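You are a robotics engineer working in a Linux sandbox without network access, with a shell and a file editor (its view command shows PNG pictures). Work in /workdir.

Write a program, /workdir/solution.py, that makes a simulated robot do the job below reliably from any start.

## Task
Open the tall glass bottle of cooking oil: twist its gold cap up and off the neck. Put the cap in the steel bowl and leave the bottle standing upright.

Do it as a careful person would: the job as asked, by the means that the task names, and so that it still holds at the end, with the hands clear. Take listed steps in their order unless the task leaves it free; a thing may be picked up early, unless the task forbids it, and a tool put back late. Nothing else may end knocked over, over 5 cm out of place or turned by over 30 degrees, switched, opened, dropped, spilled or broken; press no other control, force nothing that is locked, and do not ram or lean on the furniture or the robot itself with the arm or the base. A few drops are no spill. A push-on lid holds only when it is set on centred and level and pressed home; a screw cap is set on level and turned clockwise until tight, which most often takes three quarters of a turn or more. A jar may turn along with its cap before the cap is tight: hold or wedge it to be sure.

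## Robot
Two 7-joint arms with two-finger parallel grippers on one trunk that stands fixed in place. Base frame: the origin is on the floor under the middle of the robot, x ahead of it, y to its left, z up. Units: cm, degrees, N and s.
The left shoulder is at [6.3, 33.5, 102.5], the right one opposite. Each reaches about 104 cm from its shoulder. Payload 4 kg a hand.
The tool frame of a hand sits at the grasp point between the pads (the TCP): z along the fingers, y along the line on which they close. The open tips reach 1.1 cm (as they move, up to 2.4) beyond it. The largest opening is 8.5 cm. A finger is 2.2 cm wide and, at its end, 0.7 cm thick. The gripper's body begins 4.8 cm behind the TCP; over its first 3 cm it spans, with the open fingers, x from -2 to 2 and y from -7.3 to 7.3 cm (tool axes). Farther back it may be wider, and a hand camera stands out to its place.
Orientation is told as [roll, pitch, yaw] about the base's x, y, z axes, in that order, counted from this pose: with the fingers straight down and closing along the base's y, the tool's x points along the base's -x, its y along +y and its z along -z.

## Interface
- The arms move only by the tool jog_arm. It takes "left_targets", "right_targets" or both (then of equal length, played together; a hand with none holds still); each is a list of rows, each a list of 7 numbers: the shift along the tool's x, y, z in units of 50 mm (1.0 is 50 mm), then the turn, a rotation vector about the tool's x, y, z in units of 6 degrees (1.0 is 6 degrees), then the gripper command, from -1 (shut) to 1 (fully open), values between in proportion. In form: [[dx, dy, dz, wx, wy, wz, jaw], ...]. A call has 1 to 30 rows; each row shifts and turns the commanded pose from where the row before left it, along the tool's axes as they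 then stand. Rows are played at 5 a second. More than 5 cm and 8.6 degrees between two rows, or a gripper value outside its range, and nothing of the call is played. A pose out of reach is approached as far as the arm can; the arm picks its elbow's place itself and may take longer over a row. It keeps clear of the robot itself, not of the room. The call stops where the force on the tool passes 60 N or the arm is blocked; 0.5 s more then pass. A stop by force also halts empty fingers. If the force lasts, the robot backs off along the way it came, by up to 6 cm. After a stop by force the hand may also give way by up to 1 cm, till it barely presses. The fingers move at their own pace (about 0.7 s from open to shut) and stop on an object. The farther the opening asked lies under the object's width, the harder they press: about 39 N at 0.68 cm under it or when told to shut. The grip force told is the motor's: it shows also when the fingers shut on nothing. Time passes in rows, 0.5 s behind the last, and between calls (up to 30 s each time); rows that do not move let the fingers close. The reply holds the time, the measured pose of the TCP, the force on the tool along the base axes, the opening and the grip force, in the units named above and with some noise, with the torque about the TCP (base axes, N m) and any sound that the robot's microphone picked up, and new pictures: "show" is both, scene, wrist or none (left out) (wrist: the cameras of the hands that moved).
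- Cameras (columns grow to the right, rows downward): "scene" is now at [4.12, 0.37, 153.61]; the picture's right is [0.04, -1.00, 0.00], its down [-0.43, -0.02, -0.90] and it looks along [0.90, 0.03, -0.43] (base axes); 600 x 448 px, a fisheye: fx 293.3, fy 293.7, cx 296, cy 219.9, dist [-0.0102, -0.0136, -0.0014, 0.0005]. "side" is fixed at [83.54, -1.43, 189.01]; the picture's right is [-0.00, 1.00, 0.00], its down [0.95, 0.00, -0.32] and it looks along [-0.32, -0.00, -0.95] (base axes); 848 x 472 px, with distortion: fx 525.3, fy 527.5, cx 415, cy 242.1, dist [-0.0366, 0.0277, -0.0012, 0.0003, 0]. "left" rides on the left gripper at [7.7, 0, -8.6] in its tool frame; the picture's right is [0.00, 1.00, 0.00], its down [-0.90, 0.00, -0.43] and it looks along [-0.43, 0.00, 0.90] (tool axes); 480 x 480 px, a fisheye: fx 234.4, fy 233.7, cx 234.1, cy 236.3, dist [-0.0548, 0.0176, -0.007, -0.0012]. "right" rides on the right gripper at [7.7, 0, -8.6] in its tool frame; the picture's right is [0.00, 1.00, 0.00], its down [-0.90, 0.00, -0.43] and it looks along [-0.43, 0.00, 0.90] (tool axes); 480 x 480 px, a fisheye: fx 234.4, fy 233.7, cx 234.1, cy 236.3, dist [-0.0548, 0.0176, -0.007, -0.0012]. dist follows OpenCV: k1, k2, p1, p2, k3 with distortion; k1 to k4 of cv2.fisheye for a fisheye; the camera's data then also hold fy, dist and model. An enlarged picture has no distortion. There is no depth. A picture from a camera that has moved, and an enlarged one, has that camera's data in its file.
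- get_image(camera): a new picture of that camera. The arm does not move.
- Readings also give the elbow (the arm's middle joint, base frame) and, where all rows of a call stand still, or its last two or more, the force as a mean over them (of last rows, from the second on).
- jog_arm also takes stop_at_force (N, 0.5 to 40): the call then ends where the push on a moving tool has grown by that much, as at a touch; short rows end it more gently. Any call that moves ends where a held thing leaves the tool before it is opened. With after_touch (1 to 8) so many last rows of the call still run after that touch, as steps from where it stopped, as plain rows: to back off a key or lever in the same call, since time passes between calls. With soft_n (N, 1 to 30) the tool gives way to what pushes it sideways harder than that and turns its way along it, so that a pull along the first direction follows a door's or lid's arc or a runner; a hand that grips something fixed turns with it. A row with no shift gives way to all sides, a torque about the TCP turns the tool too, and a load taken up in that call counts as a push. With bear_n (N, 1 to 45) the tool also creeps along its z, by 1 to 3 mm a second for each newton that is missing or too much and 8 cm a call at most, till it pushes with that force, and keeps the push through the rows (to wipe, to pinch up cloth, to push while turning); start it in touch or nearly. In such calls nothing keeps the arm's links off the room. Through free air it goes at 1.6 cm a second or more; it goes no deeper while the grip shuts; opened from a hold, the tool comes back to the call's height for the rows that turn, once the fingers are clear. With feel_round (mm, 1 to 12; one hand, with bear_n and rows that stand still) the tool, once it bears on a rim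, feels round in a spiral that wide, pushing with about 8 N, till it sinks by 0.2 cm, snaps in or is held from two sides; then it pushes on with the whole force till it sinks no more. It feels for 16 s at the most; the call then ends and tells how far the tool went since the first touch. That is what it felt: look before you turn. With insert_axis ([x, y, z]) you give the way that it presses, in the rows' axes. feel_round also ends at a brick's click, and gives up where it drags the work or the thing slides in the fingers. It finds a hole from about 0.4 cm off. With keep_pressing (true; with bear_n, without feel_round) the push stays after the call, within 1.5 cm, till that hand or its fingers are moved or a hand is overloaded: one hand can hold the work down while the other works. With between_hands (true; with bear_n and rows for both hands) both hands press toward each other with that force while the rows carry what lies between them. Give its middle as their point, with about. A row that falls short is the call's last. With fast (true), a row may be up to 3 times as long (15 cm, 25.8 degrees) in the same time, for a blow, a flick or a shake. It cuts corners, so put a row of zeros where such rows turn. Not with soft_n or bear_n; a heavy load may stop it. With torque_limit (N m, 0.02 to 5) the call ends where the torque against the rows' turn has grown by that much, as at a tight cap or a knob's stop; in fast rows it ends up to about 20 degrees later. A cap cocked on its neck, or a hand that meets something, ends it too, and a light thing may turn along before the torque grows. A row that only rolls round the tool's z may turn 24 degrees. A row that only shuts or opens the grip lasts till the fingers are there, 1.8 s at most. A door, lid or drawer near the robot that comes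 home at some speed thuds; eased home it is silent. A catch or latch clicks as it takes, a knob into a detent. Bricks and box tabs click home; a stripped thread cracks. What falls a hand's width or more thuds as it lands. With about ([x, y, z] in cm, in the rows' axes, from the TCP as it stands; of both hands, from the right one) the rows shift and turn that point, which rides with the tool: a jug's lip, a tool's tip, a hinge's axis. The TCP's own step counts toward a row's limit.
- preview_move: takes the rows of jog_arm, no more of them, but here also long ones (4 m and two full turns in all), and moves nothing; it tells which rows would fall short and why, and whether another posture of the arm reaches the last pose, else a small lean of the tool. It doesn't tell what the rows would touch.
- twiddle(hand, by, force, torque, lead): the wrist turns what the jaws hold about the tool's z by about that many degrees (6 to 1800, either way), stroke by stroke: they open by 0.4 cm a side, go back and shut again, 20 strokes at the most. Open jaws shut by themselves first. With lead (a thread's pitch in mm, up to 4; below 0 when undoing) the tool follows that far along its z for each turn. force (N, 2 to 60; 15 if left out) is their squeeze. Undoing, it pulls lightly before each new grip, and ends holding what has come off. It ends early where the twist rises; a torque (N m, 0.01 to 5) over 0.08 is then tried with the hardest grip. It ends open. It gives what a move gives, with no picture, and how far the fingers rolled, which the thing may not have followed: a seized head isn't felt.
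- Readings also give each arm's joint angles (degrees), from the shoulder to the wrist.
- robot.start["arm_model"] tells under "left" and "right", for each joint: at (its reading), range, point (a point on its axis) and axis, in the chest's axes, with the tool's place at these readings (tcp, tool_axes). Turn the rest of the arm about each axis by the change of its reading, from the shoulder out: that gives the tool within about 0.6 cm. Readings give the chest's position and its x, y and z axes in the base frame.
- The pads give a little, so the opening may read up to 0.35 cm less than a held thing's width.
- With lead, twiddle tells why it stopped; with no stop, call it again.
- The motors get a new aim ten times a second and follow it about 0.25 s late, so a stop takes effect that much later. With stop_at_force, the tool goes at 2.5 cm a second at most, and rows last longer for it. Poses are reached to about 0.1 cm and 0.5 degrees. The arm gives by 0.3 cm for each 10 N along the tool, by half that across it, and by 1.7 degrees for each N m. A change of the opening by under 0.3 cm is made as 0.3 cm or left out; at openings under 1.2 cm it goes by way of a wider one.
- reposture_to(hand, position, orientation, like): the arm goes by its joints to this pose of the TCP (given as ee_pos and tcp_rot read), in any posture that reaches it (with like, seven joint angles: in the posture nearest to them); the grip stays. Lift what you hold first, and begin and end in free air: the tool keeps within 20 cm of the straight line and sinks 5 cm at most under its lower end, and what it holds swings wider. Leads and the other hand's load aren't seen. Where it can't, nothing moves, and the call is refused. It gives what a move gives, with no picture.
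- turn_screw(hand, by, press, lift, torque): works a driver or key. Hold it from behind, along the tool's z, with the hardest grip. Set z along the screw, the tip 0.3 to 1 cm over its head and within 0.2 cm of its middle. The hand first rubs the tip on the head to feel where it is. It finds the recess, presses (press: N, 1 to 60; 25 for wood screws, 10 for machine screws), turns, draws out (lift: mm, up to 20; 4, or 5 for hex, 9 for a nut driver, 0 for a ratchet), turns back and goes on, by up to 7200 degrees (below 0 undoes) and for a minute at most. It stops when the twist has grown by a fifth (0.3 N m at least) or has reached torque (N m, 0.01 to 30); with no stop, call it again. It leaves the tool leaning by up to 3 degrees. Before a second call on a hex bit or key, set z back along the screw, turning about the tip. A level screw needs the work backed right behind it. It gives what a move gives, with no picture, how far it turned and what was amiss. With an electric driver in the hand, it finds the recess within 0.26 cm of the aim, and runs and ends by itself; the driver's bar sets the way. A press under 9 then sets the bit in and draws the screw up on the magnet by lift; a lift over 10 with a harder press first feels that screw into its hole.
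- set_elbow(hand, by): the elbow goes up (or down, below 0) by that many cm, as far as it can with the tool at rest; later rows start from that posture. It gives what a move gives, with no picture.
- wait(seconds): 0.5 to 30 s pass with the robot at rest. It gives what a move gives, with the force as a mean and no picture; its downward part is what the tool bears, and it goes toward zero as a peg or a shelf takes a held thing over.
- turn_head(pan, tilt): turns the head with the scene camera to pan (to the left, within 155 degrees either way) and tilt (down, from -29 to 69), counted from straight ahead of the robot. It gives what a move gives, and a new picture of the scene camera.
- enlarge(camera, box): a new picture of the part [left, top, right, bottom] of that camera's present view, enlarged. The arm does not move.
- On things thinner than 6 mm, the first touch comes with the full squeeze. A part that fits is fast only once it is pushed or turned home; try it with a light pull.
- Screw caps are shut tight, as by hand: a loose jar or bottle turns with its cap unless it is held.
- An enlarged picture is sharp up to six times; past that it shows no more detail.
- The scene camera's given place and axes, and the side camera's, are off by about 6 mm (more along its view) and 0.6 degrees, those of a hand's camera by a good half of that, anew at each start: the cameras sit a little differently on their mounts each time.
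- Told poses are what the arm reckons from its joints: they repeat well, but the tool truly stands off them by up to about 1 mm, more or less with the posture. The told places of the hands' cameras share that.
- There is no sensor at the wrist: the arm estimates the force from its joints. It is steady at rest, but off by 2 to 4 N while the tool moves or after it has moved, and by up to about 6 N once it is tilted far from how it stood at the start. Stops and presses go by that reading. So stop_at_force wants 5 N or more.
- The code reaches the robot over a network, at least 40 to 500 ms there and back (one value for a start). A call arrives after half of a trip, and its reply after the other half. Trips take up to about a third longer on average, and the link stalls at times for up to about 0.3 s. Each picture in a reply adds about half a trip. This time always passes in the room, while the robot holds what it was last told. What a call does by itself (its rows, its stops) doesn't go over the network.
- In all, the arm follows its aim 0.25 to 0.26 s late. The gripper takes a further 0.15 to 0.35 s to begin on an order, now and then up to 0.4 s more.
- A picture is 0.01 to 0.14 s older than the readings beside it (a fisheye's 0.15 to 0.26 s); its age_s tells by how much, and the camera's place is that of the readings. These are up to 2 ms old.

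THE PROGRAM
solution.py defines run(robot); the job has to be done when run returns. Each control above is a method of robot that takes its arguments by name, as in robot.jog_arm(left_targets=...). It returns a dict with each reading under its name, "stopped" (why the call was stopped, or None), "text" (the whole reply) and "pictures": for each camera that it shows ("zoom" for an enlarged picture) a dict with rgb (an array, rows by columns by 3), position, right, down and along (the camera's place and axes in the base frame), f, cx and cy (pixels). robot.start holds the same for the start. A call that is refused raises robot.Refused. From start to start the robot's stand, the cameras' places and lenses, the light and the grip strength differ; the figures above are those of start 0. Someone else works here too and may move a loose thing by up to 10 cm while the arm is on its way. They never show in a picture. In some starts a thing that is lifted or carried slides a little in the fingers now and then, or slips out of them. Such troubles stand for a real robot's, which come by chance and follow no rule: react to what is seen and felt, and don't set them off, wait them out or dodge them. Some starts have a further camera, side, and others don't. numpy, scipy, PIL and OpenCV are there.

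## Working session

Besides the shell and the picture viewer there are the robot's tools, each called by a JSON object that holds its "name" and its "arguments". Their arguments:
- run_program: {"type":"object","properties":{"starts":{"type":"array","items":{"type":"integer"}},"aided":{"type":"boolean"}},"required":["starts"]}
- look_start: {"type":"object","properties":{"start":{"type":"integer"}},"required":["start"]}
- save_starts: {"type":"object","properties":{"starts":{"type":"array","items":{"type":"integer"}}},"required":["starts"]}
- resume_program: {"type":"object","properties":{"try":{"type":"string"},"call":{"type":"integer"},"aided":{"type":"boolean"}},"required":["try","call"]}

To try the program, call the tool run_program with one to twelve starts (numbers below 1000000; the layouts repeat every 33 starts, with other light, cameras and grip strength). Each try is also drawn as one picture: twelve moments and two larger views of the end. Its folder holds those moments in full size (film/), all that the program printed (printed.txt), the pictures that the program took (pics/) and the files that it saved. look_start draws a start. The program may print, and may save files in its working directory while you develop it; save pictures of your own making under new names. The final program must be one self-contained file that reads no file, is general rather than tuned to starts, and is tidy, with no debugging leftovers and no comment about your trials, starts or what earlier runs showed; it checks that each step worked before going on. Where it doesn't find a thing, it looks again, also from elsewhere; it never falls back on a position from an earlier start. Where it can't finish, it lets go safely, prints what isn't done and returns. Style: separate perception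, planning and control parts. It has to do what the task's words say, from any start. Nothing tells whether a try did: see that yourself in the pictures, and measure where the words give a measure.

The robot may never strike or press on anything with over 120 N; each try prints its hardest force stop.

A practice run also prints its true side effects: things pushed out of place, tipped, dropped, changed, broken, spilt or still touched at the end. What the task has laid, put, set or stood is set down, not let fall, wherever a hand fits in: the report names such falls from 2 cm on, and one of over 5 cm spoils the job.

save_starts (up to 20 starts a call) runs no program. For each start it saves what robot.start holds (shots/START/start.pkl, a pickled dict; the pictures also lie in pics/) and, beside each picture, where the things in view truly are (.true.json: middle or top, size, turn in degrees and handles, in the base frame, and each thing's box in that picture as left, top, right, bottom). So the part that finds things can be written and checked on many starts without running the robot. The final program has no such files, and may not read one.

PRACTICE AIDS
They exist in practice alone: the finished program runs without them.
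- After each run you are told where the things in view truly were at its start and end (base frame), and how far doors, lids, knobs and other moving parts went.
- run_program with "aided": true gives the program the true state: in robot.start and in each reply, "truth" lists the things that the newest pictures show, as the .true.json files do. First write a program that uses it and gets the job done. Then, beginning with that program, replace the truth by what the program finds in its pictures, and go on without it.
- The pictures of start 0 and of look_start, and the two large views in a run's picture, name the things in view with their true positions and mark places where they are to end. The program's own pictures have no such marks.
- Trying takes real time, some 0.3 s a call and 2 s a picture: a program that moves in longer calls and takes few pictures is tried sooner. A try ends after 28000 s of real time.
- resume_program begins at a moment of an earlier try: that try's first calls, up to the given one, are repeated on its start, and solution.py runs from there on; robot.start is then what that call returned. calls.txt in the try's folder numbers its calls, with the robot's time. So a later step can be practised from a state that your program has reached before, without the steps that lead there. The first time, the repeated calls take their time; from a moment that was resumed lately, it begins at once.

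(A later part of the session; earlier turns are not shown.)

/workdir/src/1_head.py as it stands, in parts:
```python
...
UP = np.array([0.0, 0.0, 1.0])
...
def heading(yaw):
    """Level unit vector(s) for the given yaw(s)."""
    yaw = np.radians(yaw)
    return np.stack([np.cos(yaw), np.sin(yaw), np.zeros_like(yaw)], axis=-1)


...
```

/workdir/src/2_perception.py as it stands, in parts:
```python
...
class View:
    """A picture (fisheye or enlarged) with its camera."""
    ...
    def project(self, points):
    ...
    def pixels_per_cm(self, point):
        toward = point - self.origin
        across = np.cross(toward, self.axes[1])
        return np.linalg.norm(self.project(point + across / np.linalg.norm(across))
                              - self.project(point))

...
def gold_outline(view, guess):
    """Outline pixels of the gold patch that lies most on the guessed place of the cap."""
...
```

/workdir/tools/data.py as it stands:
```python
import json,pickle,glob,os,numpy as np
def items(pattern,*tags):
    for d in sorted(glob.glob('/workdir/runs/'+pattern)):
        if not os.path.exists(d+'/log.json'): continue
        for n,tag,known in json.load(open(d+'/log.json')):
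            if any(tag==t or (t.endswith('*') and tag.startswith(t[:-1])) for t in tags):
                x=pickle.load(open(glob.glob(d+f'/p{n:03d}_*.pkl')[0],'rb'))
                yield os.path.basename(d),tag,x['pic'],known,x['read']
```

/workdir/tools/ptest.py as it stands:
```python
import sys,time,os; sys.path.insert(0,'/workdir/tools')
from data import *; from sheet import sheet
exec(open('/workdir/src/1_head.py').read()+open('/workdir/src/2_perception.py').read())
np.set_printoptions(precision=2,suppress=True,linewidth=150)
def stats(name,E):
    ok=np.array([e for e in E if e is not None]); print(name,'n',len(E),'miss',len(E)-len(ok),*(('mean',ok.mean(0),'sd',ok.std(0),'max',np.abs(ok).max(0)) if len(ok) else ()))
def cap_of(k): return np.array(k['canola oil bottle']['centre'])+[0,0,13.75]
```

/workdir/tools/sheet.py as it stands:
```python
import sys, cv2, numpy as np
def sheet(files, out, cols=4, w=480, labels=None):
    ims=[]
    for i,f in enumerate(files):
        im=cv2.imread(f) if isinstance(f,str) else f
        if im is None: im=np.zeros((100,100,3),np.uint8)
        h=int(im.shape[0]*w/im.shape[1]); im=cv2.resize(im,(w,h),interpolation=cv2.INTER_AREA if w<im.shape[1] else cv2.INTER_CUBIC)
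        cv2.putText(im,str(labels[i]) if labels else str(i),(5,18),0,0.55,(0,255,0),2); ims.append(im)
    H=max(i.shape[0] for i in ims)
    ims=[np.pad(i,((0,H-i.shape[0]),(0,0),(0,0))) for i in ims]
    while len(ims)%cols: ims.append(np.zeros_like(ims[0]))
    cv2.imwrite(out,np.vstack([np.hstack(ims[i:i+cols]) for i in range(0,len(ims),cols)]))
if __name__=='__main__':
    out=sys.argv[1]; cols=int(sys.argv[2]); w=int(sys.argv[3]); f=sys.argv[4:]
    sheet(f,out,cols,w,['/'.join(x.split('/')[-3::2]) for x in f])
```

View /workdir/viz/s.png

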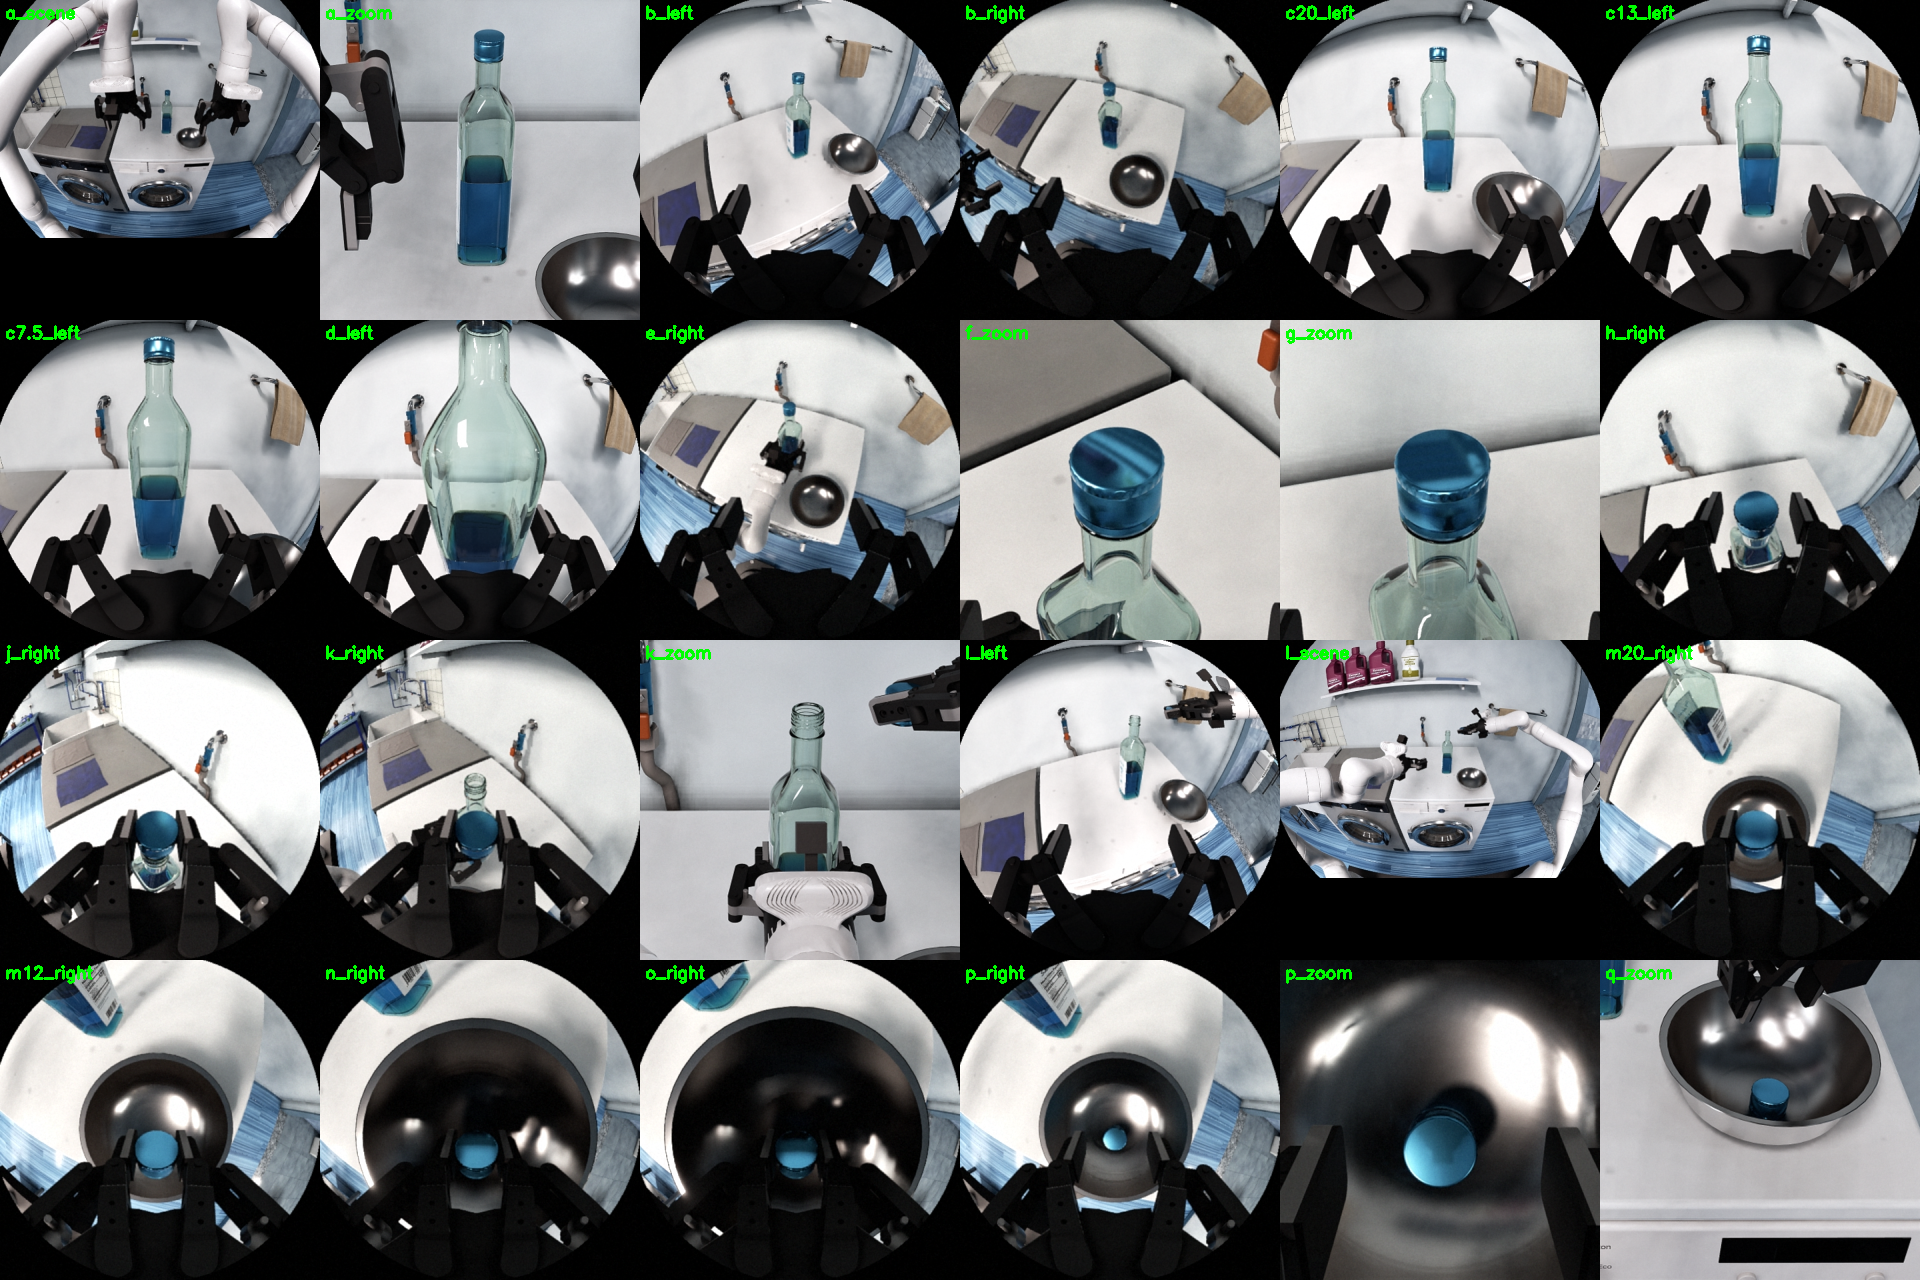

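```bash
cd /workdir && cat exp7.py; cat runs/010_start11/printed.txt | cut -c1-220 | head -50; sed -i 's/im=cv2.imread(f) if isinstance(f,str) else f/im=cv2.imread(f) if isinstance(f,str) else np.ascontiguousarray(np.clip(f,0,255).astype("u1")[...,::-1])/' tools/sheet.py
```

```text
def run(robot):
    b=B(robot); b.jaw={'left':-1,'right':.3}; Z=np.array([0,0,1.]); cap=np.array([81,0,113.3]); pit=25
    def at(y,back=.6,dz=0): R=frame(y,pit); return (cap+dz*Z-back*R[:,2],R)
    def st(tag,h='right'):
        l=b.last; print(tag,l['t'],b.pose(h)[0]-b.cmd[h][0],np.round(l[h+'_elbow']).astype(int),np.round(l[h+'_joint angles']).astype(int),l['stopped'] or '')
    def mv(poses,**k): b.cmd['right']=b.pose('right'); b.move('right',poses,**k)
    def low(h,z): b.call('set_elbow',hand=h,by=z-b.last[h+'_elbow'][2]); st('elbow',h)
    y0,y1=0,62
    mv([at(y1,12)]); st('f'); low('right',118)
    mv([at(y,12) for y in np.linspace(y1,y0,11)[1:]]); st('g')
    mv([at(y0)],step=1.5); st('h')
    for k in range(5):
        mv([at(y) for y in np.linspace(y0,y1,13)[1:]]); st('y1')
        if k==3: low('right',108)
        mv([at(y) for y in np.linspace(y1,y0,11)[1:]]); st('y0')
    low('left',112); print(b.last['left_ee_pos'],b.last['left_contact_force'])
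f 29.3 [0.04 0.00 0.24] [ 32 -39 135] [-11  39 -21  60 -51  56  81] 
elbow 34.0 [0.01 -0.01 -0.00] [ 40 -52 118] [ -27   69 -106   59   52   55   28] 
g 37.3 [0.07 -0.04 0.05] [ 20 -20 140] [ 45  26   4  80  68  39 -84] 
h 39.5 [0.02 0.06 -0.06] [ 27 -17 135] [ 37  39   4  66  65  32 -79] 
y1 42.6 [-0.09 0.03 0.06] [ 44 -44 118] [-14  70 -94  49  46  48  33] 
y0 45.6 [0.03 -0.06 0.03] [ 25 -13 134] [ 47  40  24  67  46  26 -70] 
y1 48.7 [-0.08 0.06 -0.02] [ 43 -44 120] [-14  67 -85  50  36  44  36] 
y0 51.7 [0.01 -0.02 -0.01] [ 24 -12 134] [ 50  41  30  67  37  23 -64] 
y1 54.8 [-0.03 -0.09 0.05] [ 42 -43 121] [-14  65 -81  50  30  43  40] 
y0 57.8 [-0.04 -0.06 -0.02] [ 24 -12 134] [ 50  41  30  67  37  24 -64] 
y1 60.9 [0.03 0.07 0.05] [ 43 -43 121] [-14  66 -82  49  30  44  40] 
elbow 63.8 [-0.01 0.05 -0.01] [ 47 -40 108] [  -8   83 -130   50   88   64   23] 
y0 66.6 [-0.04 -0.04 0.05] [ 46 -29 116] [   8   73 -104   65  142   87  -67] 
y1 69.6 [-0.04 0.07 -0.00] [ 47 -40 108] [  -8   83 -130   50   88   64   22] 
y0 72.5 [0.01 -0.10 0.05] [ 46 -29 116] [   8   72 -103   64  141   87  -67] 
elbow 75.3 [-0.05 0.02 -0.03] [ 47  29 112] [  7  78 -64  83 -17 -82  66] 
[81.01, 0.04, 98.25] [-5.1, 0.1, -0.7]
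```

```bash
cd /workdir && cat > /tmp/t2.py <<'E'
exec(open('/workdir/tools/ptest.py').read())
import itertools
D={tag:list(items('00[89]*',tag)) for tag in ('a_zoom','f_zoom','g_zoom','c20_left','c13_left','c7.5_left','b_left','b_right')}
for tag in D:
    out=[]
    for d,_,p,k,r in D[tag]:
        v=View(p); c=cap_of(k); o=gold_outline(v,c)
        if o is None: print(tag,d,'no outline'); continue
        directions = heading(np.arange(0.0, 360.0, 10.0))[:, :2].T
        ext=(o@directions).max(0); sc=v.pixels_per_cm(c); u=(c-v.origin)/np.linalg.norm(c-v.origin); a=np.cross(u,UP); a/=np.linalg.norm(a); b=np.cross(a,u)
        def f(x):
            ring=x[2]*heading(np.arange(0,360,6.)); rims=np.concatenate([ring+x[3]/2*UP,ring-x[3]/2*UP])
            return ((v.project(c+x[0]*a+x[1]*b+rims)@directions).max(0)-ext)/sc
        s=least_squares(f,[0,0,1.55,2],loss='cauchy',f_scale=.03); out.append([*s.x,np.mean(abs(s.fun)<.1)])
    out=np.array(out); print(tag,'median',np.median(out,0),'sd',out.std(0),'min ok',out[:,4].min(), 'px/cm',round(sc,1))
E
python3 /tmp/t2.py
```

```text
a_zoom median [0.09 0.03 1.47 2.36 1.  ] sd [0.43 0.66 0.02 0.03 0.  ] min ok 1.0 px/cm 18.1
f_zoom median [-0.09 -0.09  1.5   2.24  1.  ] sd [0.16 0.2  0.03 0.06 0.  ] min ok 1.0 px/cm 43.5
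g_zoom median [-0.01 -0.02  1.49  2.26  1.  ] sd [0.21 0.25 0.03 0.05 0.  ] min ok 1.0 px/cm 43.5
c20_left 008_start3 no outline
c20_left 008_start5 no outline
c20_left 009_start11 no outline
c20_left 009_start16 no outline
c20_left median [ 0.81 -0.03  0.55  2.04  1.  ] sd [0.71 0.46 0.08 0.07 0.05] min ok 0.8611111111111112 px/cm 8.7
c13_left median [0.8  0.04 0.61 1.99 0.97] sd [0.2  0.44 0.4  0.1  0.05] min ok 0.8333333333333334 px/cm 11.4
c7.5_left median [0.77 0.21 0.64 2.2  0.82] sd [0.19 0.44 0.37 0.14 0.08] min ok 0.75 px/cm 15.2
b_left median [-0.08 -0.25  1.28  2.09  0.96] sd [0.24 0.38 0.07 0.16 0.06] min ok 0.75 px/cm 6.1
b_right median [-0.11 -0.16  1.29  2.29  0.94] sd [0.21 0.31 0.07 0.14 0.07] min ok 0.7222222222222222 px/cm 6.2
```

```bash
cd /workdir && cat > /tmp/v2.py <<'E'
exec(open('/workdir/tools/ptest.py').read())
L=[];lab=[]
for tag in ('c20_left','c7.5_left'):
  for d,tag,p,k,r in items('00[89]*',tag):
    v=View(p); u,w=v.project(cap_of(k)).astype(int); h=int(v.pixels_per_cm(cap_of(k))*3)
    im=np.pad(p['rgb'],((60,60),(60,60),(0,0))); a=np.pad(v.amber,60)
    L.append(np.vstack([im[w+60-h:w+60+h,u+60-h:u+60+h], np.dstack([a[w+60-h:w+60+h,u+60-h:u+60+h]*300]*3)]));lab.append(d[9:])
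sheet(L,'/workdir/viz/s.png',16,120,lab)
E
python3 /tmp/v2.py
```

```text
(no output)
```

View /workdir/viz/s.png

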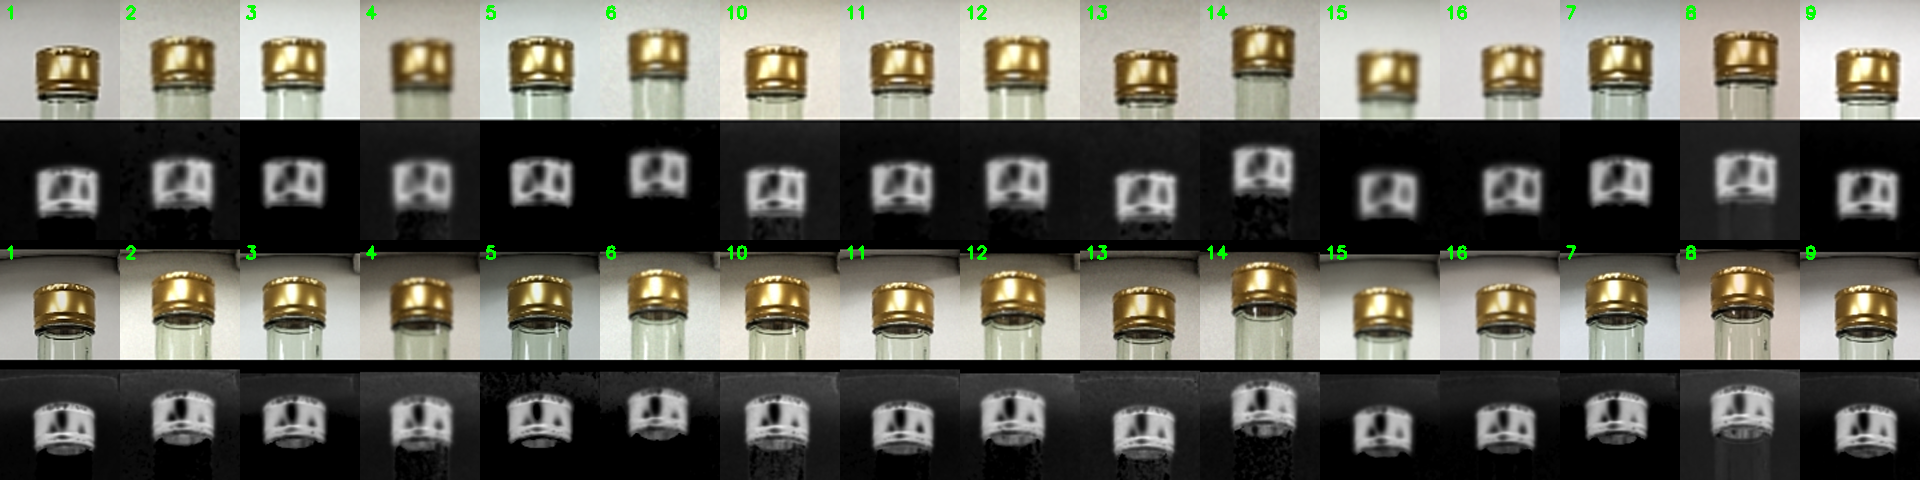

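```bash
cd /workdir && cat > /tmp/t3.py <<'E'
exec(open('/workdir/tools/ptest.py').read())
for cam in ('scene','left','right'):
    out=[]
    for s in os.listdir('/workdir/shots'):
        p=pickle.load(open(f'/workdir/shots/{s}/start.pkl','rb'))['pictures'][cam]; v=View(p); g=v.rgb.mean(2)
        m=np.median(v.rgb[g>np.percentile(g,70)],0); out.append([m[0]/m[1],m[2]/m[1],m[1],(m[0]-m[2])/(m[0]+12)])
    out=np.array(out); print(cam,out.min(0),out.mean(0),out.max(0))
out=[]
for d,tag,p,k,r in items('009_start[89]','a_scene','a_zoom','b_right','f_zoom','g_zoom','p_right','p_zoom','c13_left'):
    v=View(p); g=v.rgb.mean(2); m=np.median(v.rgb[g>np.percentile(g,70)],0); print(d,tag,m,m/m[1])
E
python3 /tmp/t3.py
```

```text
scene [  0.95   0.94 172.    -0.09] [  1.01   1.   204.77   0.01] [  1.08   1.05 239.     0.12]
left [  0.98   0.88 149.     0.01] [  1.05   0.93 189.93   0.11] [  1.14   1.01 229.     0.18]
right [  0.99   0.79 142.     0.03] [  1.08   0.91 172.62   0.15] [  1.23   0.96 205.     0.34]
009_start8 a_scene [200. 207. 217.] [0.97 1.   1.05]
009_start8 a_zoom [209. 214. 218.] [0.98 1.   1.02]
009_start8 b_right [204. 206. 203.] [0.99 1.   0.99]
009_start8 c13_left [218. 205. 196.] [1.06 1.   0.96]
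009_start8 f_zoom [176. 179. 180.] [0.98 1.   1.01]
009_start8 g_zoom [189. 192. 190.] [0.98 1.   0.99]
009_start8 p_right [195. 196. 196.] [0.99 1.   1.  ]
009_start8 p_zoom [107. 108. 106.] [0.99 1.   0.98]
009_start9 a_scene [201. 198. 202.] [1.02 1.   1.02]
009_start9 a_zoom [202. 198. 196.] [1.02 1.   0.99]
009_start9 b_right [206. 208. 208.] [0.99 1.   1.  ]
009_start9 c13_left [229. 228. 229.] [1. 1. 1.]
009_start9 f_zoom [212. 217. 220.] [0.98 1.   1.01]
009_start9 g_zoom [215. 218. 217.] [0.99 1.   1.  ]
009_start9 p_right [231. 233. 235.] [0.99 1.   1.01]
009_start9 p_zoom [118. 119. 118.] [0.99 1.   0.99]
```

```bash
cd /workdir && cat > /tmp/v3.py <<'E'
exec(open('/workdir/tools/ptest.py').read())
L=[];lab=[]
for tag in ('p_zoom','q_zoom'):
  for d,tag,p,k,r in items('00[89]*',tag):
    v=View(p)
    L.append(np.vstack([p['rgb'], np.dstack([v.amber*300]*3)]));lab.append(d[9:])
sheet(L,'/workdir/viz/s.png',16,124,lab)
E
python3 /tmp/v3.py
```

```text
(no output)
```

View /workdir/viz/s.png

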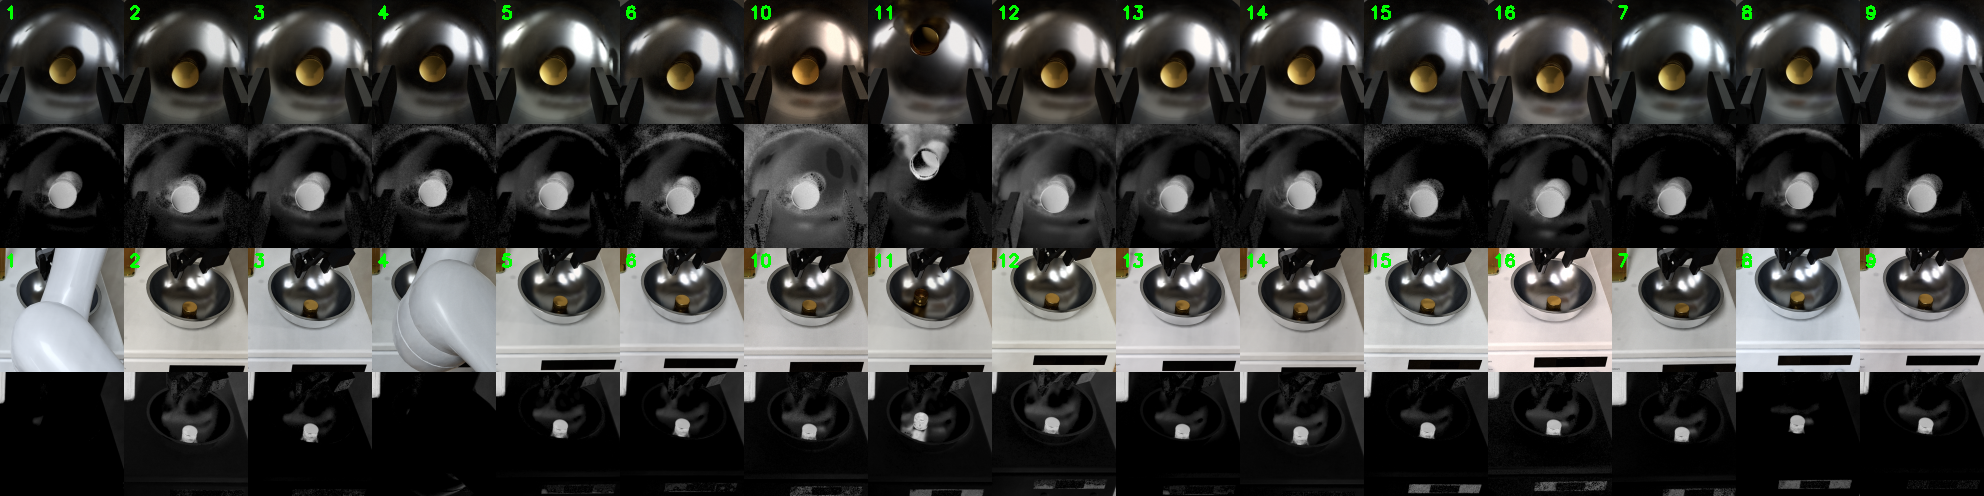

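```bash
cd /workdir && tail -14 runs/009_start11/log.txt | cut -c1-230; grep -h "^[jklmno]" runs/00[89]*/log.txt | awk '{print $1,$4,$7,$8,$9}' | grep "^n" 
```

```text
   NOTE ['stops so far: 1']
l 102.1 w 3.24 in hand [0.37 -0.02 0.64] [76.70 -7.10 117.10] None
   NOTE ['stops so far: 1']
m20 104.8 w 3.24 in hand [0.38 0.04 0.60] [68.60 -13.80 104.70] None
   NOTE ['stops so far: 1']
m12 106.5 w 3.24 in hand [0.40 0.03 0.65] [68.60 -13.80 96.50] None
   NOTE ['stops so far: 1']
n 108.4 w 3.2 in hand [0.40 -0.02 0.60] [68.50 -13.80 88.80] None
   NOTE ['stops so far: 1', "stopped in row 10 (right hand): the force on the tool changed by as much as was asked; the commanded pose now lies on the row's line, as far along as the tool got"]
touch t111.1 r p[67.94 -13.96 87.97] d[0.00 0.00 0.00] yaw20.3 pit71.8 F[-2.2, -0.5, 1.1] M[0.11, -0.34, 0.03] w3.2 g33.7 q[-23, 78, 23, 43, -13] stopped in row 10 (right hand): the force on the tool changed by as much as was aske
o 111.1 w 3.2 in hand [0.41 0.04 0.63] [68.50 -13.80 87.50] None
   NOTE ['stops so far: 1']
   NOTE ['stops so far: 1']
p 114.4 w 5.13 in hand [-1.02 -0.42 10.78] [70.10 -12.90 86.40] None
n 3.19 [0.13 -0.12 0.63]
n 3.2 [0.40 -0.02 0.60]
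n 3.2 [-0.00 0.05 0.49]
n 3.2 [0.02 -0.05 0.65]
n 3.2 [-0.02 -0.01 0.58]
n 3.19 [0.04 -0.02 0.63]
n 3.18 [0.08 -0.00 0.57]
n 3.2 [0.08 -0.03 0.62]
n 3.2 [0.13 -0.08 0.46]
n 3.19 [-0.18 0.11 0.46]
```

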